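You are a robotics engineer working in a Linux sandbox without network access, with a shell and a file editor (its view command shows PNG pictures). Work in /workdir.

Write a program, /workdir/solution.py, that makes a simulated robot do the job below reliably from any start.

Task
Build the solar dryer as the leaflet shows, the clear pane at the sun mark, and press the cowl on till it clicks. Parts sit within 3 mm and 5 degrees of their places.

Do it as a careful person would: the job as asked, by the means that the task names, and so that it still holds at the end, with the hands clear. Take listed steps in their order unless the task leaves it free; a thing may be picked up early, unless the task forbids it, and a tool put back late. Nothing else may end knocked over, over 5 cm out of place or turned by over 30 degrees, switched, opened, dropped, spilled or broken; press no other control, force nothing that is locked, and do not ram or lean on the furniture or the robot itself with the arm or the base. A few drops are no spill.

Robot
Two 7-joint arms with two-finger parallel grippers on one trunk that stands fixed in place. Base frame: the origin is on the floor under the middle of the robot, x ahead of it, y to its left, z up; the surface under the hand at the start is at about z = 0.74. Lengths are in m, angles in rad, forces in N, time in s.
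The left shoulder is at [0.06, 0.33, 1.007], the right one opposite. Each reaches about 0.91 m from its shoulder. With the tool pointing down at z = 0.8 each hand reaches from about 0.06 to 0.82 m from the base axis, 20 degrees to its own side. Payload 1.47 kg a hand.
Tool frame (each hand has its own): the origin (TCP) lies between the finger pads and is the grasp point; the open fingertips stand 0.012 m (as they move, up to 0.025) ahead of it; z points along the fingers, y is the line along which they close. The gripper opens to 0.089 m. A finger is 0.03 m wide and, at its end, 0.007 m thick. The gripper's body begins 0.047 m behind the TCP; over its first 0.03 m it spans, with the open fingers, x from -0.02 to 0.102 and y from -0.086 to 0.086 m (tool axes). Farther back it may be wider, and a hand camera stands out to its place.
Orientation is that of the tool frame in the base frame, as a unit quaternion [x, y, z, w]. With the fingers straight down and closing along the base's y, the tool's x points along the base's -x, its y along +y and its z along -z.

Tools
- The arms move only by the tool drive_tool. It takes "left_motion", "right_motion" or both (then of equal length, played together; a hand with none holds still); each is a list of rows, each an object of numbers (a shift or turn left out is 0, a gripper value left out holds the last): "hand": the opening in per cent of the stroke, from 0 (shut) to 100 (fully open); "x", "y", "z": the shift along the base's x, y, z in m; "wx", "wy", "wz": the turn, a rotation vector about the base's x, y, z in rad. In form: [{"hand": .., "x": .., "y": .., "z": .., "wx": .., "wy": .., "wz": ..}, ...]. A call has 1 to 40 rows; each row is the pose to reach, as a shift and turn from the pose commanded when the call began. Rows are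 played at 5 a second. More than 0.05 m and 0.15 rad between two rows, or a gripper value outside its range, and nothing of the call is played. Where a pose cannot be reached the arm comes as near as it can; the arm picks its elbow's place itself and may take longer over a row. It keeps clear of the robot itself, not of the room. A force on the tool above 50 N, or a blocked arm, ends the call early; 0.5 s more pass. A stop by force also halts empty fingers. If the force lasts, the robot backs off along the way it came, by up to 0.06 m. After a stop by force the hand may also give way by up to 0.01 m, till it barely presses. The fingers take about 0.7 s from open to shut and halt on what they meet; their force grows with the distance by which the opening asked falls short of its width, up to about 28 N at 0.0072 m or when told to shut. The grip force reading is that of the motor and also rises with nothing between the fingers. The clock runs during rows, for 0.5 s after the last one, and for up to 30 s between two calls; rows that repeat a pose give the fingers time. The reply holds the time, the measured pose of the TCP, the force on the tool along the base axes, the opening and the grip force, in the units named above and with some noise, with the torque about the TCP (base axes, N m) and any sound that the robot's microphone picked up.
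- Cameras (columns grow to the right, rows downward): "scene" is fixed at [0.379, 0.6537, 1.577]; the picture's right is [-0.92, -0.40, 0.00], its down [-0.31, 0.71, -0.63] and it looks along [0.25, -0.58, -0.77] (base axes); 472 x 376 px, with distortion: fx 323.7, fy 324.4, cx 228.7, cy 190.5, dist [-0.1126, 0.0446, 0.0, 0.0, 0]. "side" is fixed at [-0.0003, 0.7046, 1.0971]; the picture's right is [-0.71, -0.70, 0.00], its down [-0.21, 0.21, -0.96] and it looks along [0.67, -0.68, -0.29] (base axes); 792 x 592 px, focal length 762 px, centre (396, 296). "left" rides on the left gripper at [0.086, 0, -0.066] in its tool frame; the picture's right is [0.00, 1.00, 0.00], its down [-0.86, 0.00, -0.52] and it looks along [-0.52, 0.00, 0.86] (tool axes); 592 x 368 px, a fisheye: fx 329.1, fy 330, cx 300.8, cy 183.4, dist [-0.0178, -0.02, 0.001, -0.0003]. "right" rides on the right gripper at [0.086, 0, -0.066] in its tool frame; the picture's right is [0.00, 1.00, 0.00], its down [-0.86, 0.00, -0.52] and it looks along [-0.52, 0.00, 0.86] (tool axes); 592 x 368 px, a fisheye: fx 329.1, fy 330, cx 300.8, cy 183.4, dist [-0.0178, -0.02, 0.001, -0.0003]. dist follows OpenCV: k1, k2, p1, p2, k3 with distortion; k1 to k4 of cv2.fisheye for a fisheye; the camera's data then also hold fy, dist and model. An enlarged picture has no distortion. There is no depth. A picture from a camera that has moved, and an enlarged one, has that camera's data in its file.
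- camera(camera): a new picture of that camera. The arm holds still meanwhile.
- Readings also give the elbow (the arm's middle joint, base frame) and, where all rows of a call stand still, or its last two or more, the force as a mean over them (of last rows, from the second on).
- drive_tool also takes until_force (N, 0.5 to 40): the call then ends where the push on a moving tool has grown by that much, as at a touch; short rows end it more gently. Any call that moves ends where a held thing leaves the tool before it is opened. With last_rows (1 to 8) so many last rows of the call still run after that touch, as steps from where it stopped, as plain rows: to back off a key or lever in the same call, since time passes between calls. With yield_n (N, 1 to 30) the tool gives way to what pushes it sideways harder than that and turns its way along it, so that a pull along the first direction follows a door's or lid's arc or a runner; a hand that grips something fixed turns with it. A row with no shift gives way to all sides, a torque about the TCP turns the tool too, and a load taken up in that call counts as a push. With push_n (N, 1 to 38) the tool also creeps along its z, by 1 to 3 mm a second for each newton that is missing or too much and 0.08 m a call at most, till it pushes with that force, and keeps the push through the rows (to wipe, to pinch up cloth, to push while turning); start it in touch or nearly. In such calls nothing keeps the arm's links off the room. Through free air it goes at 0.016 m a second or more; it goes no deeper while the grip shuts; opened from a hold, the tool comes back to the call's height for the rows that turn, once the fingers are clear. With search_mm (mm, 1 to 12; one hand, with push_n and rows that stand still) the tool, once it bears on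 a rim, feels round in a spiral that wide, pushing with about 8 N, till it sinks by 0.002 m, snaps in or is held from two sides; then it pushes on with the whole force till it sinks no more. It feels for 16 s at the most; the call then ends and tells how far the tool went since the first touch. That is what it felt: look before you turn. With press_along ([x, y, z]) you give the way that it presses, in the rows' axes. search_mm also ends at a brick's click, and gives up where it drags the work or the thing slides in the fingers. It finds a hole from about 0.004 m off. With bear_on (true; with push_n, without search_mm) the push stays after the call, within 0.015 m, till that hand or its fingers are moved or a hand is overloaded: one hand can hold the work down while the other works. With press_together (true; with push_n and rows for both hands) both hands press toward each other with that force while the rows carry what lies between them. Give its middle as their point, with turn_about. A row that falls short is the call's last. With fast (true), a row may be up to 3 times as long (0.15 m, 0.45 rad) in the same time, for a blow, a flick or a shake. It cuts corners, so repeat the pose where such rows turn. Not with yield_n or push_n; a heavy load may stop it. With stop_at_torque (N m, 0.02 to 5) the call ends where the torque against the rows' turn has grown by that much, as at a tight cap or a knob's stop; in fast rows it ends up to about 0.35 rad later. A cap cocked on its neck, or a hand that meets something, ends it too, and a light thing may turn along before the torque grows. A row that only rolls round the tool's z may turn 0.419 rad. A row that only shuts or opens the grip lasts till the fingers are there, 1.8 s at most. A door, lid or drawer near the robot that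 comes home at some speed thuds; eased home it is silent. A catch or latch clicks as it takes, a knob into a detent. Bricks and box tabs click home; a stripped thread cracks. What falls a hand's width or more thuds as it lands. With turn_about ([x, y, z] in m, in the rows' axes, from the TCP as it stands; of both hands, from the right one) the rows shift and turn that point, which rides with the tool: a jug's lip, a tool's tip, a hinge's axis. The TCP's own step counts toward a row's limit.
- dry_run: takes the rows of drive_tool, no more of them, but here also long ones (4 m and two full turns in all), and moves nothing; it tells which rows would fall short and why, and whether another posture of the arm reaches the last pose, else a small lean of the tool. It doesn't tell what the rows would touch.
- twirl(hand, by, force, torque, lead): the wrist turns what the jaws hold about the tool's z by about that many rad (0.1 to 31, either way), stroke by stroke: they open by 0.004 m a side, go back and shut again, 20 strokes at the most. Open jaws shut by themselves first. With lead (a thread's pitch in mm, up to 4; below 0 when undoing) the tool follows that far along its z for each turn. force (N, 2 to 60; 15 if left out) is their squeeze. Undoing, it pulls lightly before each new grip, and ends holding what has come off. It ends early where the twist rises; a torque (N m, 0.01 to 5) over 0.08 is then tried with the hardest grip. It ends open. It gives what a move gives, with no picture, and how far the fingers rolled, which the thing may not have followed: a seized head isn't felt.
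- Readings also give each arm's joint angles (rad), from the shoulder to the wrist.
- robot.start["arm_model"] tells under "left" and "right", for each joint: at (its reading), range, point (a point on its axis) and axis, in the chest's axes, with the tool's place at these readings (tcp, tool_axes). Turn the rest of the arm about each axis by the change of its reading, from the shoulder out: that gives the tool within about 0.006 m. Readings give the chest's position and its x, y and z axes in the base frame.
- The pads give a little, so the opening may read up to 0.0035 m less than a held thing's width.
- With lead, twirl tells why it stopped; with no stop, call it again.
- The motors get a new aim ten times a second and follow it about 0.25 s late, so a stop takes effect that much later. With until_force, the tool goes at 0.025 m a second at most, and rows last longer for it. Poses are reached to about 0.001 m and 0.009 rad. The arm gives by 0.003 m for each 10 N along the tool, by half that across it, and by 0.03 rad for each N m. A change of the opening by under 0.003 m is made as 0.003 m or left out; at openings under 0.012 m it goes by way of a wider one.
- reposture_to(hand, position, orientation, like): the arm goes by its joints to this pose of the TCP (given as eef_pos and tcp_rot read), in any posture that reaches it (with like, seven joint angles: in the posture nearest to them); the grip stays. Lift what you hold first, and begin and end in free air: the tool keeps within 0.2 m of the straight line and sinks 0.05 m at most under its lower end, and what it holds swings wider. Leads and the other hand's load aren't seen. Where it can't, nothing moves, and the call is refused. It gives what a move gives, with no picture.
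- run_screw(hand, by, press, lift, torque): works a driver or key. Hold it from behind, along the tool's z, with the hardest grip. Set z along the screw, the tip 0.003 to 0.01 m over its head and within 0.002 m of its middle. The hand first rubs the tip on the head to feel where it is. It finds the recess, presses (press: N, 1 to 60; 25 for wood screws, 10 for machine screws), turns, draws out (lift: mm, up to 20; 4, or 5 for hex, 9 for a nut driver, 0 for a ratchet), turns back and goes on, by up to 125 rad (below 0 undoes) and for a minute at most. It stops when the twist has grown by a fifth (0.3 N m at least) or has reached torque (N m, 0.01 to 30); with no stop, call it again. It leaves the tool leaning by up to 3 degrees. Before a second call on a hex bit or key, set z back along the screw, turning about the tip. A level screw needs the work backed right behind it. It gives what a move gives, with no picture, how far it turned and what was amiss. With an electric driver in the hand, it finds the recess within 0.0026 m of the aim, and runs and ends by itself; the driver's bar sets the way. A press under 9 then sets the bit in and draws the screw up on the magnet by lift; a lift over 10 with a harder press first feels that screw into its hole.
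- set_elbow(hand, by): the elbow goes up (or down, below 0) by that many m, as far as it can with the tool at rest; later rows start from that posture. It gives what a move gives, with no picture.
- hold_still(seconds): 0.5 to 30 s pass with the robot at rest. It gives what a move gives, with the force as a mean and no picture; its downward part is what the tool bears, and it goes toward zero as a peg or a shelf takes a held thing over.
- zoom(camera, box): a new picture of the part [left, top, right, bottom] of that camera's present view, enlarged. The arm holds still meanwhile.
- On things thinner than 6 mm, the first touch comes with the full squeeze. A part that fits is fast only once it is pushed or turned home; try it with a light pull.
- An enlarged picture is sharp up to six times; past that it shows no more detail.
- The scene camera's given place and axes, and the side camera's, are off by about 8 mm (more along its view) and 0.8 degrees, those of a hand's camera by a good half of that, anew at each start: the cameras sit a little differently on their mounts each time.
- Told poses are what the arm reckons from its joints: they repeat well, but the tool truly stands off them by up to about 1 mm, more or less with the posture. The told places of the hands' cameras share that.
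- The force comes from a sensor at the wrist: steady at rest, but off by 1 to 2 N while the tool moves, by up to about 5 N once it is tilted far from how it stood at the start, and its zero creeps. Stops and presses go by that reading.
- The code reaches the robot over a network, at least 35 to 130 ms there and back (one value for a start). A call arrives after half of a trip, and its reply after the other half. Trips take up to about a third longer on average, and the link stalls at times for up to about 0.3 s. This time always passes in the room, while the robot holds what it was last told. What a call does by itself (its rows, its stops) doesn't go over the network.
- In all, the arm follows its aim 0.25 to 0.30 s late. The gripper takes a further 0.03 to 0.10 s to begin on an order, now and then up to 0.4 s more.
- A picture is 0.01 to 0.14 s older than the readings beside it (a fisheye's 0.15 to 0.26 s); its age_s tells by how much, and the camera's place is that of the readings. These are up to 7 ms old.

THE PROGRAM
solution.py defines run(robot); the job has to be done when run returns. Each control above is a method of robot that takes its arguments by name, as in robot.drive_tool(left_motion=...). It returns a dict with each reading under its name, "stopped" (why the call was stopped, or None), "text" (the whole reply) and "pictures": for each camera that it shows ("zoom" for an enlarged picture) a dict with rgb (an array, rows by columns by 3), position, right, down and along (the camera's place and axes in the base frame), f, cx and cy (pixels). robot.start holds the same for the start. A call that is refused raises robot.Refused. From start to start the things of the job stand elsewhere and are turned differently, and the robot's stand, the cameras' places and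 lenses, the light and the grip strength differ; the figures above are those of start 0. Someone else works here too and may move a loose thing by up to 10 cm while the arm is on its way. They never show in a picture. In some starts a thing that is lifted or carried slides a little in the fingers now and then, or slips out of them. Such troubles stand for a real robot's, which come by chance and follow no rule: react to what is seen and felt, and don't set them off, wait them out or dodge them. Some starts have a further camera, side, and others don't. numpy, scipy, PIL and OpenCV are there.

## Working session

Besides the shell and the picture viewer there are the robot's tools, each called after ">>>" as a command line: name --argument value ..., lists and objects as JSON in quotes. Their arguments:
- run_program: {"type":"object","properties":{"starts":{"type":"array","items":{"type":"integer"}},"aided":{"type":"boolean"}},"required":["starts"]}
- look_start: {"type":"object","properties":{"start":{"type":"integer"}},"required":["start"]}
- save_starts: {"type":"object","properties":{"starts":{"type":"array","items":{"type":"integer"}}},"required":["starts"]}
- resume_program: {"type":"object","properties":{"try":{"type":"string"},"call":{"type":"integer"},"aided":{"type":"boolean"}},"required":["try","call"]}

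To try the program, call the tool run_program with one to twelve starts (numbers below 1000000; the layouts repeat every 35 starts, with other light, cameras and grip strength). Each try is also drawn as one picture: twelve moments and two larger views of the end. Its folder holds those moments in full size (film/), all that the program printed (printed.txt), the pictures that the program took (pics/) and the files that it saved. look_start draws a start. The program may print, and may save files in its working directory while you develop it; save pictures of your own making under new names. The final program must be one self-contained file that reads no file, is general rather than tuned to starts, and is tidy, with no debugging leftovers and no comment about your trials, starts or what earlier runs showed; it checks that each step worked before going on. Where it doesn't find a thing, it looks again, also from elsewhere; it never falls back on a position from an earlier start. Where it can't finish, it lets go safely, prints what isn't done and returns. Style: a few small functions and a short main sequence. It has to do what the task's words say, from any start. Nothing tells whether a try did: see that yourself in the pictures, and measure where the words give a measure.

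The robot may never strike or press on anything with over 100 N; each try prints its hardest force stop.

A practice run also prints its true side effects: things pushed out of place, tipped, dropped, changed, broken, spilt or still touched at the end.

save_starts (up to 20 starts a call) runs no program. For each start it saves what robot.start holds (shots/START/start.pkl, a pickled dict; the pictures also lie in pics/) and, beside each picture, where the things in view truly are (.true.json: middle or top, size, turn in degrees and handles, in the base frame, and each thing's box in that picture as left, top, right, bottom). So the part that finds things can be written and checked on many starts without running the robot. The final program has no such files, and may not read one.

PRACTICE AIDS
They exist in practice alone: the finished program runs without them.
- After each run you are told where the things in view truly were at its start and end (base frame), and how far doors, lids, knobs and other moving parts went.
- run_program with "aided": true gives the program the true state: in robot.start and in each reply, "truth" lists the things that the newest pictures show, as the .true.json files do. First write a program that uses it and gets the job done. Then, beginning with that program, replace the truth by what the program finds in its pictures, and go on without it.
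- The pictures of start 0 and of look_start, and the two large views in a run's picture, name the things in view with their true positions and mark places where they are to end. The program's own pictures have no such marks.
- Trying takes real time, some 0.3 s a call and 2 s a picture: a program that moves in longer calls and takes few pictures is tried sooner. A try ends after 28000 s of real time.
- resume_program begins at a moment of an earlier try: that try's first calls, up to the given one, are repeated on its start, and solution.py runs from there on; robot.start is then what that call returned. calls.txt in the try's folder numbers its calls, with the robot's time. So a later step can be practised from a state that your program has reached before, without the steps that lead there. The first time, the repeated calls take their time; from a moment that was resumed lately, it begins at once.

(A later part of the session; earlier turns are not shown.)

```bash
cd /workdir; cat src/3_vision.py src/4_search.py src/5_arm.py
```

```text
# ---------------------------------------------------------------- fitting a shape to the edges in pictures

def edges_in_sight(things, scene, eye):
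    """The edge points of these things that nothing hides from the eye, and their directions."""
    edges = [(thing.pose, thing.shape.edges_from(apply(inv(thing.pose), eye))) for thing in things]
    points = np.vstack([apply(T, e[:, :3]) for T, e in edges])
    directions = np.vstack([e[:, 3:] @ T[:3, :3].T for T, e in edges])
    rays = (points - eye) / np.linalg.norm(points - eye, axis=1, keepdims=True)
    seen = np.abs((rays * directions).sum(1)) < 0.99
    for thing in {*things, *scene}:
        seen[seen] = ~thing.hides(points[seen], eye, -0.0003 if thing in things else 0.001)
    return points[seen], directions[seen]


def edge_profiles(view, things, scene, about, reach):
    """For each edge point in the picture: how it moves with a twist, and the contrast across it.

    Both are counted in pixels, or in steps of 0.4 mm where the pixels are finer than that."""
    points, directions = edges_in_sight(things, scene + view.hands, view.eye[:3, 3])
    uv = view.project(points)
    points, directions, uv = (a[view.inside(uv)] for a in (points, directions, uv))
    if not len(uv):
        return np.zeros((0, 6)), np.zeros((0, 4 * reach + 1))
    slope = np.stack([view.project(points + 1e-5 * axis) - uv for axis in np.eye(3)], -1) / 1e-5
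    along = np.einsum("nij,nj->ni", slope, directions)
    along /= np.linalg.norm(along, axis=1, keepdims=True)
    across = along[:, ::-1] * [-1, 1]
    slope = np.einsum("ni,nij->nj", across, slope)
    unit = np.maximum(1, 0.0004 * np.linalg.norm(slope, axis=1, keepdims=True))
    along, across, slope = along * unit, across * unit, slope / unit
    moves = np.hstack([slope @ about[:3, :3], np.cross(points - about[:3, 3], slope) @ about[:3, :3]])
    steps = np.arange(-2 * reach - 2, 2 * reach + 3)[None, :, None] / 2
    strip = np.mean([view.sample((uv + k * along)[:, None] + steps * across[:, None]) for k in range(-3, 4)], axis=0)
    contrast = np.linalg.norm(strip[:, 4:] - strip[:, :-4], axis=2)
    return moves, contrast / (2 * np.median(contrast) + 3)


def best_twist(moves, contrast, spread):
    """The twist within the spread that lays the most edge points on contrast."""
    random, reach = np.random.default_rng(0), contrast.shape[1] // 2
    strength = (contrast ** 2 / (contrast ** 2 + 4)).astype(np.float32)
    leaders, rows = np.zeros((1, 6)), np.arange(len(moves))
    for scale in (1, 0.2, 0.07):
        twists = leaders[random.integers(len(leaders), size=3000)] + random.uniform(-scale, scale, (3000, 6)) * spread
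        twists[0] = leaders[0]
        shifts = 2 * twists @ moves.T
        blur = 1 + 2 * int(0.1 * scale * np.abs(moves * spread).sum(1).mean())
        columns = np.clip(np.rint(shifts).astype(int) + reach, 0, 2 * reach)
        score = cv2.dilate(strength, np.ones((1, blur)))[rows, columns].mean(1)
        leaders = twists[np.argsort(0.01 * ((twists / spread) ** 2).sum(1) - score)[:12]]
    return leaders[0]


def nearest_edges(contrast):
    """The offset (pixels) of the nearest clear edge in each profile, and whether there is one."""
    offsets = (np.arange(1, contrast.shape[1] - 1) - contrast.shape[1] // 2) / 2
    before, here, after = contrast[:, :-2], contrast[:, 1:-1], contrast[:, 2:]
    peaks = np.where((here >= before) & (here > after), np.minimum(here, 6), 0)
    rows, best = np.arange(len(here)), np.argmax(peaks / (1 + (offsets / 1.5) ** 2), 1)
    a, b, c = before[rows, best], here[rows, best], after[rows, best]
    return offsets[best] + np.clip((a - c) / (a - 2 * b + c - 1e-9), -1, 1) / 4, peaks[rows, best] > 1.2


def all_profiles(views, things, scene, about, reach):
    return [np.vstack(part) for part in zip(*[edge_profiles(view, things, scene, about, reach) for view in views])]


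def agreement(views, things, scene):
    """About the share of the edge points in sight that lie on an edge in the pictures."""
    offsets, clear = nearest_edges(all_profiles(views, things, scene, np.eye(4), 4)[1])
    return (clear / (1 + offsets ** 4)).sum() / (len(clear) + 10)


def fit(views, thing, scene, spread, about=None, riders=False):
    """Moves the thing onto its edges, by up to the spread (mm, degrees) along the axes of `about`."""
    things = [thing] + [t for t in scene if riders and t is not thing and t.rides_on(thing)]
    spread = np.r_[np.array(spread[:3]) * MM, np.radians(spread[3:])] + 1e-6
    about = thing.pose if about is None else about
    first, twist = inv(about) @ thing.pose, np.zeros(6)

    def profiles(reach):
        thing.pose = about @ pose(twist[:3], twist[3:]) @ first
        return all_profiles(views, things, scene, about @ pose(twist[:3]), reach)

    widest = np.abs(profiles(1)[0] * spread).sum(1).max(initial=0)
    for scale in (1, 0.25):
        moves, contrast = profiles(int(np.clip(scale * widest, 3, 120)))
        if len(moves) < 12:
            return 0.0
        twist += best_twist(moves, contrast, spread * scale)
    for slack in (1.5, 1.0, 0.6, 0.5, 0.5):
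        moves, contrast = profiles(4)
        offsets, clear = nearest_edges(contrast)
        weighted = moves.T * clear / (1 + (offsets / slack) ** 2) ** 2
        prior = 4 / spread ** 2
        twist += np.linalg.solve(weighted @ moves + np.diag(prior), weighted @ offsets - prior * twist)
    thing.pose = about @ pose(twist[:3], twist[3:]) @ first
    return agreement(views, things, scene)


def likeliest(thing, poses, score):
    """Tries the thing at each pose, and leaves it as it was when the score was highest. Returns that score."""
    tried = []
    for T in poses:
        thing.pose = T
        tried.append((score(), thing.pose))
    best, thing.pose = max(tried, key=lambda each: each[0])
    return best


def turn_right_way(views, thing, scene):
    """Turns a thing to the way round that its marks show, if they show it clearly."""
    if not thing.shape.marks:
        return
    others = [other for other in scene if other is not thing]
    poses = [thing.pose @ flat(yaw=360 * k / thing.shape.alike) for k in range(thing.shape.alike)]
    scores = [agreement(views, [Thing(thing.shape.marks, T)], others) for T in poses]
    margin = 0.04 if thing.shape is THERMOMETER and np.ptp(scores) > 0.15 else 0.2 * scores[0] + 0.08
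    if max(scores) > scores[0] + margin:
        thing.pose = poses[np.argmax(scores)]


# ---------------------------------------------------------------- searching by colour

def ramp(x, zero, one):
    return np.clip((x - zero) / (one - zero), 0, 1)


def colour_maps(view):
    """How well each pixel fits each colour, judged against the green of the table, and whether a hand covers it."""
    logs = np.log(cv2.GaussianBlur(view.image, (0, 0), 0.7) + 4)
    soft = cv2.GaussianBlur(logs, (0, 0), 0.8)
    greenness = 2 * soft[..., 1] - soft[..., 0] - soft[..., 2]
    r, g, b = np.moveaxis(soft - np.median(soft[greenness > np.percentile(greenness, 85)], axis=0), -1, 0)
    light, r, b = (r + g + b) / 3, r - g, b - g
    grain = cv2.GaussianBlur(np.abs(logs - cv2.GaussianBlur(logs, (0, 0), 2.5)).mean(2), (0, 0), 2.5)
    green, plain = ramp(np.hypot(r, b), 0.17, 0.09), ramp(np.hypot(r - 0.18, b - 0.19), 0.18, 0.1)
    maps = dict(green=green, grey=plain * ramp(light, -0.35, -0.1), white=plain * ramp(light, 0.25, 0.6),
                dark=plain * ramp(light, 0.0, -0.2), black=(1 - green) * ramp(light, -0.45, -0.7),
                speckled=plain * ramp(grain, 0.04, 0.09) * ramp(light, -0.5, -0.2),
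                red=ramp(r, 0.55, 0.7) * ramp(b, -0.15, -0.05),
                wood=ramp(r - b, 0.15, 0.28) * ramp(r, 0.72, 0.6) * ramp(b, -0.65, -0.45),
                yellow=ramp(b, -0.35, -0.6), seen=np.ones_like(r))
    maps["plain"] = 1 - np.max([maps[colour] for colour in ("green", "red", "wood", "yellow")], axis=0)
    for hand in view.hands:
        for solid in hand.shape.opaque:
            view.paint(maps["seen"], apply(hand.pose, solid.points), 0)
    maps["seen"] = cv2.erode(maps["seen"], np.ones((9, 9)), borderValue=0)
    return maps


class Atlas:
    """Level cuts through what some pictures show of a part of the table."""
    CELL, RIM = 0.004, 44

    def __init__(self, views, x=(0.26, 1.02), y=(-0.76, 0.68)):
        self.views, self.maps = views, [colour_maps(view) for view in views]
        rim = self.RIM * self.CELL
        self.grid = np.stack(np.meshgrid(*[np.arange(a - rim, b + rim, self.CELL) for a, b in (x, y)], [TABLE],
                                         indexing="ij"), -1)[:, :, 0].astype(np.float32)

    def samples(self, colour, height):
        """For each picture: how well the colour fits each cell at this height, and whether the cell is seen."""
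        cuts = (view.project(self.grid + UP * height) for view in self.views)
        return np.stack([[view.sample(uv, maps[name]) for name in (colour, "seen")]
                         for view, uv, maps in zip(self.views, cuts, self.maps)], axis=1)

    def layer(self, colour, height):
        """The mean fit of a colour ("!" for its absence) over the pictures that see each cell at this height."""
        if colour[0] == "!":
            return 1 - self.layer(colour[1:], height)
        fits, seen = self.samples(colour, height)
        return ((fits * seen).sum(0) + 0.025) / (seen.sum(0) + 0.05)

    def scores(self, thing, scene):
        """How well the colours of the thing and its riders fit at each cell, and the best turn there."""
        riders = [rider for rider in {thing, *scene} if rider.rides_on(thing)]
        roofs = [rider for rider in riders if rider.shape is ROOF]
        marks = [(colour, apply(inv(thing.pose) @ rider.pose, points))
                 for rider in roofs or riders for colour, points in rider.shape.colours]
        rows, columns = np.array(self.grid.shape[:2]) - 2 * self.RIM
        yaws = np.arange(0, 180 if len(marks) == len(thing.shape.colours) else 360, 4)
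        yaws = yaws[:1] if thing.shape in ROUND else yaws
        logs, layers = np.zeros((len(yaws), rows, columns), np.float32), functools.cache(self.layer)
        for colour, points in marks:
            layer = layers(colour, round(points[:, 2].mean(), 3))
            for total, yaw in zip(logs, yaws):
                cells = np.rint(apply(flat(yaw=yaw), points[::1 + len(points) // 33])[:, :2] / self.CELL).astype(int)
                total += np.log(sum(layer[i:i + rows, j:j + columns] for i, j in cells + self.RIM) / len(cells) + 0.02)
        return np.exp(logs.max(0) / len(marks)), yaws[logs.argmax(0)]

    def search(self, thing, scene, count):
        """The best few places for the thing that no other thing takes up, each with its score."""
        scores, yaws = self.scores(thing, scene)
        places, found = self.grid[self.RIM:-self.RIM, self.RIM:-self.RIM], []
        for other in scene:
            if not other.rides_on(thing) and not other.carrier:
                scores[other.covers(places, 0.0)] = 0
        for _ in range(count):
            cell = np.unravel_index(scores.argmax(), scores.shape)
            found.append((scores[cell], flat(*places[cell], yaws[cell])))
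            scores[np.linalg.norm(places - places[cell], axis=-1) < 0.03] = 0
        return found

    def ground(self, scene):
        """Which cells are table, and how high the strange things on them may be (below 0 before the table)."""
        def bare(height):
            return self.samples("green", height).prod(0).max(0) > 0.5

        def opened(mask, size):
            return cv2.morphologyEx(mask.astype(np.uint8), cv2.MORPH_OPEN, np.ones((size, size)))

        cloth = opened(bare(0), 9)
        table = cv2.fillConvexPoly(0 * cloth, cv2.convexHull(cv2.findNonZero(cloth)), 1)
        strange = cv2.erode(table, np.ones((7, 7))) & ~bare(0)
        for thing in scene:
            strange[thing.covers(self.grid, 0.02)] = 0
        strange, heights = opened(strange, 5), np.zeros(table.shape, np.float32)
        for height in np.arange(0.02, 0.29, 0.02):
            heights[strange > 0] = height
            strange = opened(strange & ~bare(height), 3)
        before = (np.cumsum(cv2.dilate(table, np.ones((5, 5))), axis=0) == 0) & table.any(0)
        return table > 0, np.where(before, np.float32(-0.2), cv2.dilate(heights, np.ones((5, 5))))

    def cells(self, points):
        index = np.rint((points[..., :2] - self.grid[0, 0, :2]) / self.CELL).astype(int)
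        return tuple(np.moveaxis(np.clip(index, 0, np.array(self.grid.shape[:2]) - 1), -1, 0))


# ---------------------------------------------------------------- arms

class Arm:
    """One arm: its kinematics, its moves and its camera."""

    def __init__(self, robot, side):
        start = robot.start
        self.robot, self.side, self.reply = robot, side, start
        self.sign = 1 if side == "left" else -1
        model = start["arm_model"][side]
        chest = pose(start["chest position"])
        self.points = apply(chest, model["point"])
        self.axes = np.array(model["axis"]) / np.linalg.norm(model["axis"], axis=1, keepdims=True)
        self.angles, self.limits = np.array(model["at"]), np.array(model["range"])
        self.first = chest @ pose(model["tcp"], Rotation.from_matrix(np.array(model["tool_axes"]).T).as_rotvec())
        self.eye_error, self.postures = np.eye(4), {}
        self.lens_view = View(start["pictures"][side], self)
        self.mount = inv(self.first) @ self.lens_view.told
        self.aim, self.lag, self.home = self.pose, np.zeros(3), tool((0.35, 0.52 * self.sign, 1.15), 0, 25)

    def reading(self, name):
        return np.array(self.reply[f"{self.side}_{name}"], float)

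    @property
    def pose(self):
        return pose(self.reading("eef_pos"), Rotation.from_quat(self.reading("tcp_rot")).as_rotvec())

    @property
    def width(self):
        return float(self.reading("width"))

    @property
    def joints(self):
        return self.reading("joint angles")

    @property
    def load(self):
        return -self.reading("contact_force")[2]

    @property
    def root(self):
        return self

    def rides_on(self, other):
        return self is other

    def hand(self, T=None, width=None):
        width = np.clip(self.width if width is None else width, 0, STROKE)
        return Thing(hand_shape(round(width, 3)), self.pose if T is None else T)

    def heading_to(self, p):
        return np.degrees(np.arctan2(p[1] - self.points[0, 1], p[0] - self.points[0, 0]))

    def wrist_yaw(self, T):
        """The tool's heading, counted on from the arm's own without passing the wrist's stop."""
        heading = self.heading_to(T[:3, 3] - 0.247 * T[:3, 2])
        return heading + wrapped(heading_of(T) - heading)

    def forward(self, q):
        """The tool's pose and the joints' points and axes at these joint angles."""
        T, points, axes = np.eye(4), [], []
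        for point, axis, turn in zip(self.points, self.axes, q - self.angles):
            points.append(T[:3, :3] @ point + T[:3, 3])
            axes.append(T[:3, :3] @ axis)
            joint = pose(w=axis * turn)
            joint[:3, 3] = point - joint[:3, :3] @ point
            T = T @ joint
        return T @ self.first, np.array(points), np.array(axes)

    def limbs(self, q):
        """Points along the arm from the shoulder to the gripper's body."""
        T, points, axes = self.forward(q)
        joints = [*points[[0, 3, 5]], *(points[5] + np.outer([0.04, -0.04, 0], axes[5])), points[6],
                  T[:3, 3] - 0.16 * T[:3, 2]]
        return np.vstack([np.linspace(a, b, 9) for a, b in zip(joints, joints[1:])])

    def solve(self, T):
        wrist = T[:3, 3] - 0.247 * T[:3, 2]
        if not 0.25 < np.linalg.norm(wrist - self.points[0]) < 0.72 or wrist[0] + self.sign * wrist[1] < 0.1:
            return None
        heading = self.heading_to(wrist)
        q = np.radians([-self.sign * heading, 10, 0, 95, 0, 65, self.sign * (self.wrist_yaw(T) - heading)])
        free = [0, 1, 3, 4, 5, 6]
        for _ in range(20):
            now, points, axes = self.forward(q)
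            error = np.r_[T[:3, 3] - now[:3, 3], turn_between(now, T)]
            if np.abs(error).max() < 1e-3:
                play = np.minimum(q - self.limits[:, 0], self.limits[:, 1] - q).min()
                return q if play > 0.25 and q[3] > 0.68 and q[5] > 0.25 else None
            jacobian = np.hstack([np.cross(axes, now[:3, 3] - points), axes]).T
            step = np.linalg.lstsq(jacobian[:, free], error, rcond=1e-3)[0]
            q[free] += step * min(1, 0.5 / np.abs(step).max())
        return None

    def posture(self, T):
        """Joint angles that reach T with the elbow up and with some play left, or None."""
        key = (T.round(3) + 0.0).tobytes()
        if key not in self.postures:
            self.postures[key] = self.solve(T)
        return self.postures[key]

    def strain(self, *poses):
        """How awkward the worst of these poses is; infinite if one is out of reach."""
        worst = 0.0
        for T in poses:
            q = self.posture(T)
            if q is None:
                return np.inf
            worst = max(worst, 3 * max(0, 1.15 - q[3]) ** 2 + 3 * max(0, q[3] - 2.5) ** 2
                        + 3 * max(0, 0.65 - q[5]) ** 2 + max(0, abs(q[6]) - 1.8) ** 2 / 2)
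        return worst

    def move(self, T=None, width=None, step=0.04, force=None, rest=0, **options):
        """Goes straight to T, or till it feels the force. Returns whether it got there."""
        start, T = self.aim, self.aim if T is None else T
        shift, turn = T[:3, 3] - start[:3, 3], turn_between(start, T)
        count = int(max(1, np.ceil(np.linalg.norm(shift) / step), np.ceil(np.linalg.norm(turn) / 0.13)))
        if count + rest > 40:
            return (self.move(between(start, T, 0.5), width, step, force, 0, **options)
                    and self.move(T, width, step, force, rest, **options))
        rows = [dict(zip(("x", "y", "z", "wx", "wy", "wz"), (np.r_[shift, turn] * min(1, k / count)).tolist()))
                for k in range(1, count + rest + 1)]
        if width is not None:
            rows = [dict(row, hand=float(np.clip(100 * width / STROKE, 0, 100))) for row in rows]
        if force is not None:
            options["until_force"] = force
        self.reply = self.robot.drive_tool(**{f"{self.side}_motion": rows}, **options)
        self.aim = T
        if self.reply["stopped"] and shift.any():
            self.aim = between(start, T, (self.pose[:3, 3] + self.lag - start[:3, 3]) @ shift / (shift @ shift))
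        astray = distance(self.aim, self.pose) > 0.008 or angle(self.aim, self.pose) > 3
        if astray:
            self.aim = self.pose
        return not (self.reply["stopped"] or astray)

    def push(self, force):
        """Pushes along the tool with this force. Returns whether something clicked."""
        self.reply = self.robot.drive_tool(**{f"{self.side}_motion": [{"z": 0.0}] * 10}, push_n=force, yield_n=2)
        self.aim = self.pose
        return "click" in self.reply["text"] or "snap" in self.reply["text"]

    def settle(self):
        self.reply = self.robot.hold_still(seconds=0.5)

    def follow(self, T, **options):
        """As move, but makes up for the lag that steer has found."""
        return self.move(shifted(T, self.lag), **options)

    def steer(self, T, point, **options):
        """Goes to T and corrects till this point of the tool frame is where it should be."""
        for _ in range(4):
            if not self.follow(T, **options):
                return False
            miss = apply(T, point) - apply(self.pose, point)
            self.lag = np.clip(self.lag + 0.8 * miss, -0.003, 0.003)
            if np.linalg.norm(miss[:2]) < 0.0003:
                break
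        return True

    def reposture(self, T):
        """Goes to T through free air by the joints, which also brings the elbow back up."""
        q, self.lag = self.posture(T), np.zeros(3)
        if q is None:
            return False
        try:
            self.reply = self.robot.reposture_to(hand=self.side, position=T[:3, 3].tolist(), like=q.tolist(),
                                                 orientation=Rotation.from_matrix(T[:3, :3]).as_quat().tolist())
        except self.robot.Refused:
            return False
        self.aim = T if distance(T, self.pose) < 0.003 else self.pose
        return self.aim is T

    def sweep(self, T):
        """Goes straight to T, and turns the way round that the joints would."""
        start, goal = self.aim, self.posture(T)
        for part, q in zip((0.25, 0.5, 0.75), [] if goal is None else np.linspace(self.joints, goal, 5)[1:]):
            on_the_way = between(start, T, part)
            on_the_way[:3, :3] = self.forward(q)[0][:3, :3]
            self.move(on_the_way)
        return self.move(T)

    def swing(self, T):
        return self.reposture(T) or self.reposture(self.home) and self.reposture(T) or self.sweep(T)

    def picture(self, points=None):
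        """A picture of the whole view, or one enlarged on these points, once the arm has come to rest."""
        time.sleep(0.3)
        if points is None:
            return View(self.robot.camera(camera=self.side)["pictures"][self.side], self)
        size = np.array(self.lens_view.image.shape[1::-1])
        uv = np.clip(self.lens_view.project(points, self.pose @ self.mount @ self.eye_error), 0, size)
        middle, half = (uv.max(0) + uv.min(0)) / 2, np.maximum(np.ptp(uv, axis=0) / 2 + 12, 55)
        frame = np.r_[np.maximum(middle - half, 0), np.minimum(middle + half, size)].round().astype(int)
        return View(self.robot.zoom(camera=self.side, box=frame.tolist())["pictures"]["zoom"], self)
```

```bash
cd /workdir; cat src/6_bench.py src/6_fallen.py
```

```text
# ---------------------------------------------------------------- what is where

class Bench:
    """The two arms and what is known of the table."""

    def __init__(self, robot):
        self.arms, self.things = [Arm(robot, "left"), Arm(robot, "right")], []
        self.atlas, self.table, self.heights = Atlas([]), None, None
        self.asides = itertools.cycle((0, 0.03, 0.06))

    def other(self, arm):
        return self.arms[arm is self.arms[0]]

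    def nearest_arm(self, thing):
        return self.arms[int(thing.middle[1] < 0)]

    def held(self, *arms):
        return [thing for thing in self.things if thing.carrier in (arms or self.arms)]

    def all(self, shape):
        return [thing for thing in self.things if thing.shape is shape]

    @property
    def base(self):
        return self.all(BASE)[0]

    def look(self, arm, points=None):
        view = arm.picture(points)
        view.hands = [each.hand() for each in self.arms]
        return view

    def gap(self, thing, ignore=()):
        """How near a thing comes to the table, to the strange things and to the known ones."""
        points = apply(thing.pose, thing.shape.points)
        heights = self.heights[self.atlas.cells(points)]
        over = points[:, 2] - TABLE - heights
        gaps = [thing.gap(other) for other in self.things if other not in ignore]
        return min(*gaps, over[heights > 0].min(initial=0.05), 0.05 if over.min() > -0.002 else over.min())

    def near_edge(self, y):
        """The x at which the table begins."""
        column = self.atlas.cells(np.array([0.5, y]))[1]
        return self.atlas.grid[self.table[:, column].argmax(), column, 0]

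    def relief(self, ignore):
        """How high things stand over each cell of the table, with a margin round them."""
        heights = np.maximum(self.heights, 0)
        for points in [apply(thing.pose, solid.points) for thing in self.things if thing not in ignore
                       for solid in thing.shape.solids]:
            cover = cv2.convexHull(np.int32(self.atlas.cells(points)).T[:, ::-1].copy())
            heights = np.maximum(heights, cv2.fillConvexPoly(0 * heights, cover, points[:, 2].max() - TABLE))
        return cv2.dilate(heights, np.ones((7, 7)))

    def arm_gap(self, arm, q, others=None):
        """How near the arm's links come to any thing and to the other arm, on the safe side: it picks its own elbow."""
        limbs, other = arm.limbs(q), self.other(arm)
        others = other.limbs(other.joints) if others is None else others
        over = (limbs[:, 2] - TABLE - self.heights[self.atlas.cells(limbs)]).min()
        gaps = [thing.gap_to(limbs, 0.13) for thing in self.things if thing.carrier is not arm]
        return min(np.linalg.norm(limbs[:, None] - others, axis=2).min() - 0.14, 0.6 * (min(over, *gaps) - 0.047))


ON_TABLE, ROUGHLY = (6, 6, 0, 0, 0, 5), (14, 14, 0, 0, 0, 9)
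STATIONS = ((-0.1, 0, 0.26, 0, 35), (-0.12, 0.1, 0.29, -10, 40), (-0.03, 0.06, 0.28, -70, 31),
            (-0.02, 0, 0.28, 0, 15), (-0.03, -0.06, 0.28, 70, 31), (-0.12, -0.1, 0.29, 10, 40))


def level(T):
    return flat(T[0, 3], T[1, 3], TABLE, yaw_of(T))


def spot(bench, atlas, thing):
    """Puts the thing, with its riders, at the likeliest of the places that the atlas offers. Returns the score.

    It stays turned as before where its colours don't tell."""
    last, step, found = yaw_of(thing.pose), 360 if thing.lost else 1 if thing.shape in ROUND else 180, []
    for colour_score, T in atlas.search(thing, bench.things, 3):
        thing.pose = T @ flat(yaw=step * round((last - yaw_of(T)) / step))
        found.append((colour_score * fit(atlas.views, thing, bench.things, ROUGHLY, riders=True), thing.pose))
    score, thing.pose = max(found, key=lambda each: each[0])
    return score


def spot_nearby(bench, views, thing):
    return spot(bench, Atlas(views, *[(c - 0.14, c + 0.14) for c in thing.pose[:2, 3]]), thing)


def survey(bench):
    """Pictures of the whole table from both hands, each time from somewhat different places."""
    views, aside = [], next(bench.asides)
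    for arm in bench.arms:
        park(bench, bench.other(arm))
        for x, y, tilt in ((0.45, 0.12, 35), (0.58, 0.3, 48), (0.45, 0.45, 35)):
            fly(bench, arm, tool((x + aside, (y - 2 * aside) * arm.sign, 1.15), 0, tilt))
            views.append(bench.look(arm))
        park(bench, arm)
    return views


def take_stock(bench, views):
    """Finds every part, and what else stands on the table."""
    atlas = Atlas(views)
    for shape, slots in ((ROOF, ()), (RACK, RACK_SLOTS), (STAND, STAND_SLOTS), (SIEVE, ()), (SIEVE, ()),
                         (STONE, ()), (COWL, ()), (PIPE, ()), (THERMOMETER, ())):
        thing = Thing(shape)
        bench.things += [thing, *[Thing(part, local, thing) for part, local in slots]]
        if spot(bench, atlas, thing) < 0.22 and not slots:
            thing.pose = np.eye(4)
    bench.table, bench.heights = atlas.ground(bench.things)
    if any([find_loose(bench, views, thing) for thing in bench.things if thing.lost]):
        bench.table, bench.heights = atlas.ground(bench.things)


def look_around(bench, arm, middle, points, stations):
    """Enlarged pictures of these points, from stations about the middle."""
    park(bench, bench.other(arm))
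    for x, y, z, turn, tilt in stations:
        poses = [flat(*middle, arm.heading_to(middle)) @ tool((x - back, y, z + up), turn, tilt)
                 for up in (0, 0.05, 0.1) for back in (*np.arange(0, 0.2, 0.02), -0.04, -0.08)]
        for T in poses:
            if arm.strain(T) < 1 and (bench.heights is None or bench.gap(arm.hand(T, STROKE)) > 0.03):
                fly(bench, arm, T)
                yield bench.look(arm, points)
                break


def calibrate(bench, arm):
    """Finds how the arm's camera sits on its mount, from the base seen from several sides."""
    base, first, seen = bench.base, bench.base.pose, []
    for view in look_around(bench, arm, first[:3, 3], apply(first, BASE.corners * 1.15), STATIONS):
        fit([view], base, bench.things, (20, 20, 12, 0.5, 0.5, 4))
        if fit([view], base, bench.things, (3, 3, 3, 2, 2, 1)) > 0.55:
            seen.append((view, view.project(base.corners)))
        base.pose = first
    park(bench, arm)
    if len(seen) < 4:
        return False

    def misses(x):
        corners = apply(first @ flat(x[6], x[7], 0, x[8]), BASE.corners)
        return np.concatenate([x[:6] * 100] + [(view.project(corners, view.told @ pose(x[:3], x[3:6])) - uv).ravel()
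                                               for view, uv in seen])

    x = least_squares(misses, np.zeros(9), loss="soft_l1", x_scale="jac").x
    arm.eye_error, base.pose = pose(x[:3], x[3:6]), first @ flat(x[6], x[7], 0, x[8])
    turn_right_way([view for view, _ in seen], base, bench.things)
    return True


def get_bearings(bench):
    """Finds the base, calibrates both cameras on it, and finds the parts."""
    bench.things = [Thing(BASE)]
    for _ in range(3):
        views = survey(bench)
        if spot(bench, Atlas(views), bench.base) > 0.2 and all(calibrate(bench, arm) for arm in bench.arms):
            return take_stock(bench, views)
    raise Trouble("the base was not found")


def sight(bench, arm, thing):
    """Looks for the thing at and around its last known place, from where the arm is. Returns whether it is there."""
    root = thing.root
    if inspect(bench, arm, thing, 0.45 if root.stands else 0.2):
        return True
    if not root.stands:
        return False
    last = root.pose
    spot_nearby(bench, [bench.look(arm)], root)
    there = inspect(bench, arm, thing, 0.28)
    root.pose = root.pose if there else last
    return there


def inspect(bench, arm, thing, enough):
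    """Measures the thing's pose in an enlarged picture, if it is there. Returns whether it is."""
    root, before = thing.root, {each: each.local for each in bench.things}
    views = [bench.look(arm, np.vstack([thing.corners + d for d in ([0.008, 0.008, 0], [-0.008, -0.008, 0])]))]
    spread = ROUGHLY if root.shape is STONE else ON_TABLE
    score = fit(views, root, bench.things, spread, flat(*root.middle, yaw_of(root.pose)), riders=True)
    for rider in bench.all(POST) if thing.shape is POST else [thing]:
        if rider.rides_on(root):
            turn_right_way(views, rider, bench.things)
    if thing is not root:
        score = fit(views, thing, bench.things, (3, 2, 0.5, 1.5, 0.5, 1.5))
    elif thing.shape.marks:
        score = fit(views, thing, bench.things, (2, 2, 0, 0, 0, 4), flat(*root.middle), riders=True)
    if score < enough:
        for each, local in before.items():
            each.local = local
    return score >= enough


# ---------------------------------------------------------------- finding a part that may lie in any way

def unexplained(bench, view, others, tints, points):
    """How well the tints fit where these points are seen, less so where something known shows them.

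    Also tells which of the points are in sight."""
    maps, table, tall, uv = colour_maps(view), bench.atlas.grid[bench.table], bench.heights > 0.07, view.project(points)
    known, seen = np.ones((len(tints), *view.image.shape[:2]), np.float32), view.sample(uv, maps["seen"])
    for canvas in known:
        view.paint(canvas, table[apply(inv(view.eye), table)[:, 2] > 0.05], 0)
    for other in sorted(others, key=lambda other: other.middle[2]):
        covered = 0 * known[0]
        for solid in other.shape.opaque:
            for canvas, value in zip([covered, *known], [1, *[float(solid.tint == tint) for tint in tints]]):
                view.paint(canvas, apply(other.pose, solid.points), value)
        in_line = view.sample(uv, covered) > 0.5
        seen[in_line] *= ~other.hides(points[in_line], view.eye[:3, 3], -0.002)
    strange = view.project(np.linspace(0, UP, 40)[:, None] * bench.heights[tall, None] + bench.atlas.grid[tall])
    known[:, *strange[view.inside(strange, 0)].astype(int).T[::-1]] = 1
    fits = sum(maps[tint] * (1 - 0.65 * cv2.dilate(canvas, np.ones((5, 5)))) for tint, canvas in zip(tints, known))
    return view.sample(uv, np.minimum(fits, 1)), seen


class Traces:
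    """How much each voxel over a part of the table looks as if the thing that is sought were there."""

    def __init__(self, bench, views, thing, x=(0.26, 1.02), y=(-0.76, 0.68), voxel=0.008):
        self.shape, self.voxel, self.random = thing.shape, voxel, np.random.default_rng(0)
        axes = [np.arange(*ends, voxel, np.float32) for ends in (x, y, (TABLE, TABLE + 0.25))]
        self.space = np.stack(np.meshgrid(*axes, indexing="ij"), -1)
        others, columns = [other for other in bench.things if other is not thing], np.vstack(self.space)
        logs, count = -0.7, 0.35
        for view in views:
            fits, seen = unexplained(bench, view, others, thing.shape.tints, columns)
            logs, count = logs + seen * np.log(fits + 0.1), count + seen
        volume = np.exp(logs / count) * bench.table[bench.atlas.cells(columns[:, 0])][:, None]
        for other in others:
            near = np.linalg.norm(columns[:, 0, :2] - other.pose[:2, 3], axis=1) < other.shape.radius
            points = apply(inv(other.pose), columns[near])
            inside = np.any([solid.heights(points).max(-1) < -0.003 for solid in other.shape.solids], axis=0)
            volume[near] = np.where(inside, -0.3, volume[near])
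        self.volume = volume.reshape(self.space.shape[:3])
        self.body, self.core = self.points_in(thing.shape.opaque, 80), self.points_in(thing.shape.solids[:1], 30)

    def points_in(self, solids, count):
        area = sum(solid.area for solid in solids)
        return np.vstack([0.92 * self.random.choice(solid.points, round(count * solid.area / area))
                          + 0.08 * solid.points.mean(0) for solid in solids]) - self.shape.middle

    def at(self, points, turns, middles):
        placed = np.einsum("nij,kj->ink", turns.as_matrix(), points) + (middles - self.space[0, 0, 0]).T[..., None]
        return map_coordinates(self.volume, placed / self.voxel, order=1, mode="grid-constant", cval=-0.3)

    def scores(self, turns, middles):
        """High where the thing lies in the traces, low down, and sticks in nothing else."""
        return (self.at(self.body, turns, middles).mean(1) - 2 * (middles[:, 2] - TABLE)
                + np.minimum(self.at(self.core, turns, middles), 0).mean(1))

    def score(self, T):
        return max(0, self.at(self.body, Rotation.from_matrix([T[:3, :3]]), apply(T, [self.shape.middle])).mean())

    def hunt(self, apart, lever=0.0, count=1500):
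        """Lets many copies of the thing settle into the traces. Returns the best poses that lie apart."""
        random, weights = self.random, np.maximum(self.volume.ravel(), 1e-3) ** 6
        turns = Rotation.from_euler("zxz", random.integers([4, 4, 360], size=(count, 3)) * [90, 90, 1], True)
        middles = (random.choice(self.space.reshape(-1, 3), count, p=weights / weights.sum())
                   - turns.apply(random.choice(self.body, count)))
        scores, found = self.scores(turns, middles), []
        for scale in np.geomspace(1, 0.05, 100):
            new_turns = Rotation.from_rotvec(scale * random.normal(size=(count, 3)) * [0.2, 0.2, 0.4]) * turns
            new_middles = middles + scale * random.normal(size=(count, 3)) * [0.02, 0.02, 0.01]
            new = self.scores(new_turns, new_middles)
            better = new > scores
            turns[better], middles[better], scores[better] = new_turns[better], new_middles[better], new[better]
        marks = np.hstack([middles, lever * turns.apply(UP)])
        for _ in range(5):
            best = scores.argmax()
            found.append(pose(middles[best], turns[best].as_rotvec()) @ pose(-self.shape.middle))
            scores[np.linalg.norm(marks - marks[best], axis=1) < apart] = -9
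        return found


def fit_any_way(views, thing, scene, poses, weight=lambda T: 1):
    """Fits the thing from each of the poses, and then turned over in the ways that look alike. Returns the score."""
    shape = thing.shape

    def score(by):
        along = 20 if shape is POST else by
        fitted = fit(views, thing, scene, (by, by, along, by, by, by), thing.pose @ pose(shape.middle))
        above = ramp(apply(thing.pose, shape.points)[:, 2].min() - TABLE, -0.015, -0.002)
        upright = 1 - lean_of(thing.pose) / (900 if shape in (STONE, SIEVE, ROOF) else 9000)
        return fitted * weight(thing.pose) * above * upright

    best = likeliest(thing, poses, lambda: score(6))
    flips = [thing.pose @ turned(shape.middle, (over, 0, 0)) @ flat(yaw=turn) for over in (0, 180)
             for turn in range(0, 360, 360 if shape in ROUND else 360 // max(2, shape.alike))]
    likeliest(thing, flips, lambda: (score(3) - 0.55 * best) * len(all_profiles(views, [thing], scene, np.eye(4), 1)[0]))
    turn_right_way(views, thing, scene)
    return score(2)


def examine(bench, views, thing):
    """Finds in close pictures how the thing lies near its supposed place. Returns the score."""
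    reach, middle = thing.shape.extent + 0.035, thing.shape.middle
    around = [(c - reach, c + reach) for c in apply(thing.pose, thing.shape.bulk)[:2]]
    traces = Traces(bench, views, thing, *around, min(reach / 28, 0.005))
    poses = [*traces.hunt(0.012, 0.03), thing.pose]
    if thing.shape is POST:
        poses += [T @ flat(yaw=np.degrees(np.arctan2(T[2, 1], T[2, 0]))) for T in poses]
    if thing.shape is PANE:
        poses += [poses[0] @ turned(PANE.bulk, (roll, 0, 0)) for roll in range(12, 360, 12)]
    if thing.shape in ROUND:
        poses += [flat(*apply(poses[0], middle), yaw) @ pose(w=(np.radians(lean), 0, 0)) @ pose(-middle)
                  for lean, yaw in [(0, 0), (180, 0), *itertools.product((60, 90, 157), range(0, 360, 30))]]
    return fit_any_way(views, thing, bench.things, poses, traces.score)


def find_loose(bench, views, thing):
    """Finds a part wherever and however it lies. Returns whether it was found."""
    traces, found, radius = Traces(bench, views, thing), [], thing.shape.radius
    homes = [seat for seat in (thing.origin, thing.seat) if seat and seat.carrier]

    def home():
        return next((seat.carrier for seat in homes if distance(seat.pose, thing.pose) < 0.008), None)

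    def odds():
        """It is likeliest to be in its slot or its seat, or else near where it was last seen."""
        gone = 0 if thing.last_seen is None else np.linalg.norm((thing.pose - thing.last_seen)[:2, 3])
        return 1.5 if home() else 1 - 0.3 * ramp(gone, 0.2, 0.5)

    for T in [*traces.hunt(0.02 + radius / 4), Atlas(views).search(thing, bench.things, 1)[0][1],
              *[seat.pose for seat in homes]]:
        thing.pose = T
        edges = fit(views, thing, bench.things, (3 if home() else 8,) * 6, pose(thing.middle))
        found.append(((edges + 0.2) * traces.score(thing.pose) * odds(), thing.pose))
    best, place = 0.2, np.eye(4)
    for _, thing.pose in sorted(found, key=lambda each: -each[0])[:3]:
        bulk = apply(thing.pose, thing.shape.bulk)
        points = bulk + box(1, 1, 0.2) * (thing.shape.extent + 0.015)
        views = list(look_around(bench, bench.nearest_arm(thing), bulk, points, STATIONS[2:5]))
        score = examine(bench, views, thing) * odds() if views else 0
        if score > best:
            best, place = score, level(thing.pose) if thing.stands else thing.pose
        if best > 0.29:
            break
    thing.pose = place
    thing.attach(home())
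    return not thing.lost
```

```bash
cd /workdir; cat src/7_plan.py
```

```text
# ---------------------------------------------------------------- choosing grips and ways

def pinch(width, play, T, cost):
    """A grip on a part of this width (mm), with the ends of the pads at T in the part's frame."""
    T = T @ flat(z=0.008 - fingertip(width * MM))
    return SimpleNamespace(width=width * MM, opening=(width + play) * MM, cost=cost, pose=T, held=T)


def from_above(width, tip, play, spots, best_tilt=15, leeway=50, frame=np.eye(4)):
    """Grips at these (x, y, heading), with the fingertips down at the height `tip` (mm)."""
    grips = []
    for (x, y, heading), tilt in itertools.product(spots, (0, 10, 18, 26, 34, 42, 50)):
        z = tip + 16 * np.sin(np.radians(tilt)) + 8 * np.cos(np.radians(tilt))
        T = frame @ tool(np.array([x, y, z]) * MM, heading, tilt)
        grips.append(pinch(width, play, T, ((tilt - best_tilt) / leeway) ** 2))
    return grips


def from_aside(width, x, z, step, tilts, cost=0.0):
    """Grips from the side or from below, at headings a step apart and with the camera either way."""
    return [pinch(width, 20, flat(yaw=heading) @ tool((-x * MM, 0, z * MM), 0, tilt) @ flat(yaw=roll), cost)
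            for heading, tilt, roll in itertools.product(range(0, 360, step), tilts, (0, 180))]


def around(step):
    return [(0, 0, heading) for heading in range(0, 360, step)]


def by_edges(shape, skews):
    """Grips on a slab's faces, over each of its edges. With a skew the slab only falls into line as it is lifted."""
    frame, half_length, half_width, thickness = SLABS[shape]
    inward, grips = pose(w=np.radians(120) / np.sqrt(3) * np.ones(3)), []
    for side, end, roll, skew in itertools.product(range(4), (0, 1, -1), (0, 180), np.radians(skews)):
        out, along = (half_width, half_length) if side % 2 else (half_length, half_width)
        if shape is not WALL or end or side % 2:
            depth = 13 if skew else 25
            gap = (thickness + depth * abs(np.sin(skew))) / np.cos(skew)
            edge = frame @ flat(yaw=90 * side) @ flat(-out * MM, end * (along - 17) * MM) @ inward @ flat(yaw=roll)
            grip = pinch(thickness, gap - thickness + (7 if skew else 20), edge @ flat(z=(depth - 8) * MM),
                         0.2 * abs(end) + 0.8 * bool(skew))
            if skew:
                grip.pose = edge @ flat(z=depth * MM / 2) @ pose(w=(skew, 0, 0)) @ flat(
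                    z=depth * MM / 2 - fingertip(grip.opening))
            grips.append(grip)
    return grips


UPRIGHT = pose((0, 0, 0.068), (np.pi / 2, 0, 0))
SLABS = {WALL: (UPRIGHT, 58, 68, 4), PANEL: (UPRIGHT, 78, 68, 4), PANE: (UPRIGHT, 78, 68, 4.3),
         SIEVE: (flat(z=0.009), 71.7, 56.2, 18), ROOF: (flat(z=0.003), 110, 90, 6), STONE: (flat(z=0.011), 45, 24, 22)}
GRIPS = {
    BASE: from_above(59.2, 22.6, 9, around(180), best_tilt=0, leeway=10), STONE: from_above(48, 6, 20, around(180)),
    POST: from_above(24, 116, 14, around(90)), PANE: from_above(4.6, 110, 22, around(180)),
    WALL: from_above(4, 104, 22, around(180)), PANEL: from_above(4, 104, 22, around(180)),
    SIEVE: from_above(10, 5, 18, [(x * turn, y, 90 - 90 * turn) for y in (-51.2, 51.2) for turn in (1, -1)
                                  for x in (0, 15)]),
    ROOF: from_above(46, 8, 20, around(15)), PIPE: from_above(34, 32, 20, around(18)),
    COWL: from_above(50, 10, 20, around(18)), THERMOMETER: from_above(38, 29.5, 20, around(15))}
SPARE_GRIPS = {
    POST: [grip for z, cost in ((70, 0), (35, 0.2), (125, 0.6))
           for grip in from_aside(24, 0, z, 90, (60, 75, 90, 105, 120), cost)],
    WALL: from_above(7.5, 13, 14, around(180), frame=pose((0, 0, 0.04), (-np.pi / 2, 0, 0))),
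    SIEVE: from_above(10, 5, 18, [(x, 0, heading) for x in (-66.7, 66.7) for heading in (90, 270)]),
    PIPE: from_aside(34, 0, 12, 18, (75, 90, 110, 135)), COWL: from_aside(42, 0, 4, 18, (90, 115, 140, 165)),
    THERMOMETER: from_aside(5, 0, 6, 18, (90, 120, 145, 170)) + from_aside(38, 0, 34.5, 18, (70, 90), 0.4)}
SPARE_GRIPS |= {shape: SPARE_GRIPS.get(shape, []) + by_edges(shape, [0]) for shape in SLABS}
SCOOPS = {shape: by_edges(shape, (20, -20, 38, -38)) for shape in SLABS}


class Seat:
    """Where a part belongs: its pose on a carrier, how deep it goes in, and the parts that guide it."""

    def __init__(self, name, shape, carrier, local, depth=0, guides=(), way=None):
        self.name, self.shape, self.carrier, self.local = name, shape, carrier, local
        self.depth, self.guides, self.part, self.done = depth * MM, guides, None, False
        self.way = [UP * (self.depth + 0.015)] if way is None else way

    @property
    def pose(self):
        return self.carrier.pose @ self.local if self.carrier else self.local

    def turns(self):
        """The turns that the part may have, each with a cost. A dial that is turned aside still does its job."""
        if self.shape is THERMOMETER:
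            return [(flat(yaw=yaw), 1.5 * bool(yaw) + abs(yaw) / 180) for yaw in range(-160, 181, 20)]
        ways = self.shape.ways or 18
        return [(flat(yaw=360 * k / ways), 0) for k in range(ways)]

    def stations(self, turn):
        """The part's poses on its way in, the seated one last."""
        return [self.pose @ flat(*offset) @ turn for offset in [*self.way, (0, 0, 0)]]


def plans_for(arm, thing, grip, seat):
    """The plans to take a thing with this grip, unless a hand has it, and to bring it to the seat, if there is one.

    Each lists the poses and openings that the hand goes through, with the carrier that it may come close to there."""
    pick, cost, taking = thing.pose @ grip.pose, grip.cost, []
    if not isinstance(thing.carrier, Arm):
        lift = 0.03 if thing.shape is BASE else 0.05 if thing.shape is STONE else max(0.1, thing.shape.height)
        elsewhere = np.linalg.norm((arm.pose - pick)[:2, 3]) > 0.1 or angle(arm.pose, pick) > 13
        cost += arm.strain(pick, raised(pick, lift)) + 0.15 * elsewhere
        taking = [(backed(pick, by), grip.opening, thing.carrier) for by in (0, 0.04, 0.1)]
    if seat is None:
        yield SimpleNamespace(arm=arm, thing=thing, grip=grip, seat=None, poses=taking,
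                              cost=cost + bool(taking) * (2 - lean_of(pick) / 90) ** 2)
    for turn, extra in seat.turns() if seat and cost < np.inf else []:
        first, *_, put = [T @ grip.pose for T in seat.stations(turn)]
        putting = [(put, grip.width + 0.012), (raised(first, 0.05), grip.width), (first, grip.width)]
        turning = bool(taking) * abs(arm.wrist_yaw(put) - arm.wrist_yaw(pick)) / 900
        yield SimpleNamespace(arm=arm, thing=thing, grip=grip, seat=seat, turn=turn,
                              poses=taking + [(T, width, seat.carrier) for T, width in putting],
                              cost=cost + extra + turning + arm.strain(put, first, raised(first, 0.03)))


def crowding(bench, plan, ignore=()):
    """The cost of the tight places in a plan; infinite if the hand or the arm would touch something."""
    arm, other, cost = plan.arm, bench.other(plan.arm), 0.0
    parked = other.limbs(other.posture(other.home))
    for T, width, carrier in plan.poses:
        gap = min(bench.gap(arm.hand(T, width), [plan.thing, carrier, *ignore]),
                  bench.arm_gap(arm, arm.posture(T), parked) if arm.posture(T) is not None else 0.05)
        if gap < 0.001:
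            return np.inf
        cost = max(cost, ramp(gap, 0.012, 0.0))
    return cost


def cheapest(plans, further_cost, limit=4):
    """The plan that costs least, or None. The further cost is only worked out for those that may win."""
    best = None
    for plan in sorted(plans, key=lambda plan: plan.cost):
        if plan.cost >= limit:
            break
        plan.cost += further_cost(plan)
        if plan.cost < limit:
            best, limit = plan, plan.cost
    return best


def choose(bench, things, seat, ignore=()):
    """The best plan to bring one of these things to the seat or, with no seat, to get hold of it in any way."""
    plans = []
    for thing in things:
        grips = GRIPS[thing.shape] + ([] if seat else SPARE_GRIPS.get(thing.shape, []) + SCOOPS.get(thing.shape, []))
        holds = itertools.product(bench.arms, grips)
        if thing.carrier in bench.arms:
            holds = [(thing.carrier, SimpleNamespace(**vars(thing.grip) | {"pose": inv(thing.local)}))]
        plans += [plan for arm, grip in holds for plan in plans_for(arm, thing, grip, seat)]
    return cheapest(plans, lambda plan: crowding(bench, plan, ignore))


def meeting_cost(plan, point):
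    """Finds how the held thing is best turned at this point for the plan's hand to take it over."""
    thing, taker, giver = plan.thing, plan.arm, plan.thing.carrier
    held, taken = inv(thing.local), plan.grip.pose
    if held[:3, 2] @ taken[:3, 2] > 0.35 or min(
            giver.hand(held @ flat(z=-back), thing.grip.opening).gap(taker.hand(taken @ flat(z=-by), plan.grip.opening))
            for back, by in ((0, 0), (0.03, 0), (0, 0.03))) < 0.006:
        return np.inf
    across = Rotation.align_vectors([0, taker.sign, 0], (held - taken)[:3, 2])[0].as_rotvec()
    options = [(np.inf, None)]
    for roll in np.radians(range(0, 360, 30)):
        T = pose(point, (0, roll, 0)) @ pose(w=across) @ pose(-thing.shape.middle)
        if max((T @ held)[2, 2], (T @ taken)[2, 2]) < 0.15:
            options.append((giver.strain(T @ held) + taker.strain(T @ taken, T @ taken @ flat(z=-0.09)), T))
    cost, plan.place = min(options, key=lambda each: each[0])
    return cost


def choose_meeting(bench, thing, seat):
    """The best plan for the other hand to take the held thing over: with a grip that serves the seat, if it can."""
    taker, others = bench.other(thing.carrier), [other for other in bench.things if other is not thing]
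    point = (bench.base.pose[0, 3], 0, max(other.corners[:, 2].max() for other in others) + 0.16)
    for grips, goal in ((GRIPS[thing.shape], seat), (SPARE_GRIPS.get(thing.shape, []), None), (GRIPS[thing.shape], None)):
        plans = [plan for grip in grips for plan in plans_for(taker, thing, grip, goal)]
        best = cheapest(plans, lambda plan: meeting_cost(plan, point) + crowding(bench, plan), 3)
        if best:
            return best
    raise Trouble(f"the {thing.shape.name} cannot be handed over")


def lifted(arm, T, z):
    """T raised toward the height z as far as the arm reaches."""
    poses = [raised(T, by) for by in np.linspace(max(0, z - T[2, 3]), 0, 6)]
    return next((P for P in poses if arm.posture(P) is not None), T)


def roomiest(ways, room, enough):
    """The first of the ways that has room enough, or else the one with the most."""
    tried = []
    for way in ways:
        tried.append((room(way), way))
        if tried[-1][0] >= enough:
            break
    return max(tried, key=lambda each: each[0])[1]


def fly(bench, arm, goal, width=STROKE):
    """Takes the hand to the goal, over whatever is in the way, and opens it if it is empty."""
    def room(way):
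        postures = [arm.posture(T) for T in way]
        if bench.heights is None or any(q is None for q in postures):
            return 0.0
        return min(min(bench.gap(arm.hand(arm.forward(q)[0], width)), bench.arm_gap(arm, q))
                   for q in np.linspace(*postures, 14))

    ways = ((lifted(arm, arm.aim, z), lifted(arm, goal, z)) for z in np.arange(0.98, 1.23, 0.04)
            if z > 1.13 or not bench.held(arm))
    start, end = roomiest(ways, room, 0.04)
    if distance(start, arm.aim) > 0.002:
        arm.move(start)
    if abs(arm.width - width) > 0.01 and not bench.held(arm):
        arm.move(width=width, rest=2)
    if not (arm.swing(end) and (distance(end, goal) < 0.001 or arm.move(goal))):
        raise Trouble(f"the {arm.side} arm did not get through")


def park(bench, arm):
    if distance(arm.aim, arm.home) > 0.01:
        fly(bench, arm, arm.home)


def route(arm, start, end, bend):
    """Tool poses along a way with one bend in its middle, turned the way round that the wrist can follow."""
    yaw = arm.wrist_yaw(end) - arm.wrist_yaw(start)
    count = int(max((distance(start, end) + 2 * np.linalg.norm(bend)) / 0.05, abs(yaw) / 14)) + 1
    poses = []
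    for part in np.linspace(0, 1, 2 * count + 1):
        T = flat(yaw=yaw * part) @ between(start, flat(yaw=-yaw) @ end, part)
        T[:3, 3] = start[:3, 3] + (end[:3, 3] - start[:3, 3]) * part + np.r_[bend, 0] * (1 - abs(2 * part - 1))
        poses.append(T)
    return poses


def stairs(poses, floors):
    """The corners of a way along these poses that steps up, and then down, to stay over their floors."""
    floors = np.maximum(floors[:-1], floors[1:])
    floors = np.minimum(np.maximum.accumulate(floors), np.maximum.accumulate(floors[::-1])[::-1])
    levels = floors.copy()
    for z in sorted(floors, reverse=True):
        levels[(levels <= z) & (levels > z - 0.045) & (z in levels)] = z
    runs = itertools.groupby(range(len(levels)), lambda k: (levels[k], 2 * k < len(levels)))
    return [raised(T, z - T[2, 3]) for (z, _), run in runs for run in [list(run)]
            for T in [*poses[run[0]:run[-1] + 1:12], poses[run[-1] + 1]]]


def carrying_way(bench, arm, thing, goal):
    """Tool poses that lead to above the goal, and keep the held thing well over the table but as low as can be."""
    heights, inland = bench.relief([thing]), cv2.erode(bench.table.astype(np.uint8), np.ones((41, 41)))
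    body = np.vstack([apply(thing.local, thing.shape.points), arm.hand().shape.points])
    sag, options = 0.04 if thing.shape is SIEVE else 0.028, []
    for bend in itertools.product(np.linspace(-0.18, 0.18, 7), repeat=2):
        poses = route(arm, arm.aim, goal, bend)
        points, places = np.array([apply(T, body) for T in poses]), np.array(poses)[:, :3, 3]
        floors = places[:, 2] + (TABLE + heights[bench.atlas.cells(points)] + sag - points[..., 2]).max(1)
        floors[-1] = max(floors[-1], goal[2, 3])
        exposure = floors - floors.min() + 0.08 + 0.2 * (1 - inland[bench.atlas.cells(places)])
        options.append((exposure.mean() * np.linalg.norm(np.diff(places, axis=0), axis=1).sum(), poses, floors))

    def room(way):
        postures = [arm.posture(between(A, B, part)) for A, B in zip(way, way[1:]) for part in (0, 0.3, 0.7, 1)]
        return min(0.0 if q is None else bench.arm_gap(arm, q) for q in postures) - 0.001 * sum(q is None for q in postures)

    options.sort(key=lambda each: each[0])
    return roomiest((stairs(poses, np.maximum(floors, floors.min() + more))
                     for more in (0, 0.05, 0.1, 0.17) for _, poses, floors in options[:6]), room, 0.01)


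def lookouts(bench, plan):
    """Poses, the best first, from which the idle hand sees the held part at its seat and is not in the way."""
    worker, thing, arm = plan.arm, plan.thing, bench.other(plan.arm)
    way = [T @ inv(thing.local) for T in plan.seat.stations(plan.turn)]
    way = [between(a, b, part) for a, b in zip(way, [*way[1:], raised(way[-1], 0.12)]) for part in (0, 0.5, 1)]
    hands = [worker.hand(T, STROKE) for T in way]
    limbs = np.vstack([worker.limbs(q) for q in [worker.joints, *map(worker.posture, way)] if q is not None])
    middle, options = (thing.corners.mean(0) + bench.base.pose[:3, 3] + UP * 0.06) / 2, []
    for azimuth, polar, under in itertools.product(range(0, 360, 20), (30, 42, 54), (False, True)):
        toward = flat(yaw=azimuth)[:3, :3] @ [np.sin(np.radians(polar)), 0, np.cos(np.radians(polar))]
        T = tool((0, 0, 0), azimuth, 25 - polar) if under else tool((0, 0, 0), azimuth + 180, polar + 25)
        T[:3, 3] = middle + 0.34 * toward - T[:3, :3] @ arm.mount[:3, 3]
        cost, hand, q = arm.strain(T) + 1.5 * (1 - abs(toward @ worker.pose[:3, 1])), arm.hand(T), arm.posture(T)
        if cost < 3 and min(bench.arm_gap(arm, q, limbs), bench.gap(hand), *map(hand.gap, hands)) > 0.04:
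            in_sight = [len(edges_in_sight([thing], scene, (T @ arm.mount)[:3, 3])[0])
                        for scene in ([*bench.things, worker.hand()], [])]
            options.append((cost + 2 * (1 - in_sight[0] / in_sight[1]), T))
    return [T for _, T in sorted(options, key=lambda each: each[0])]
```

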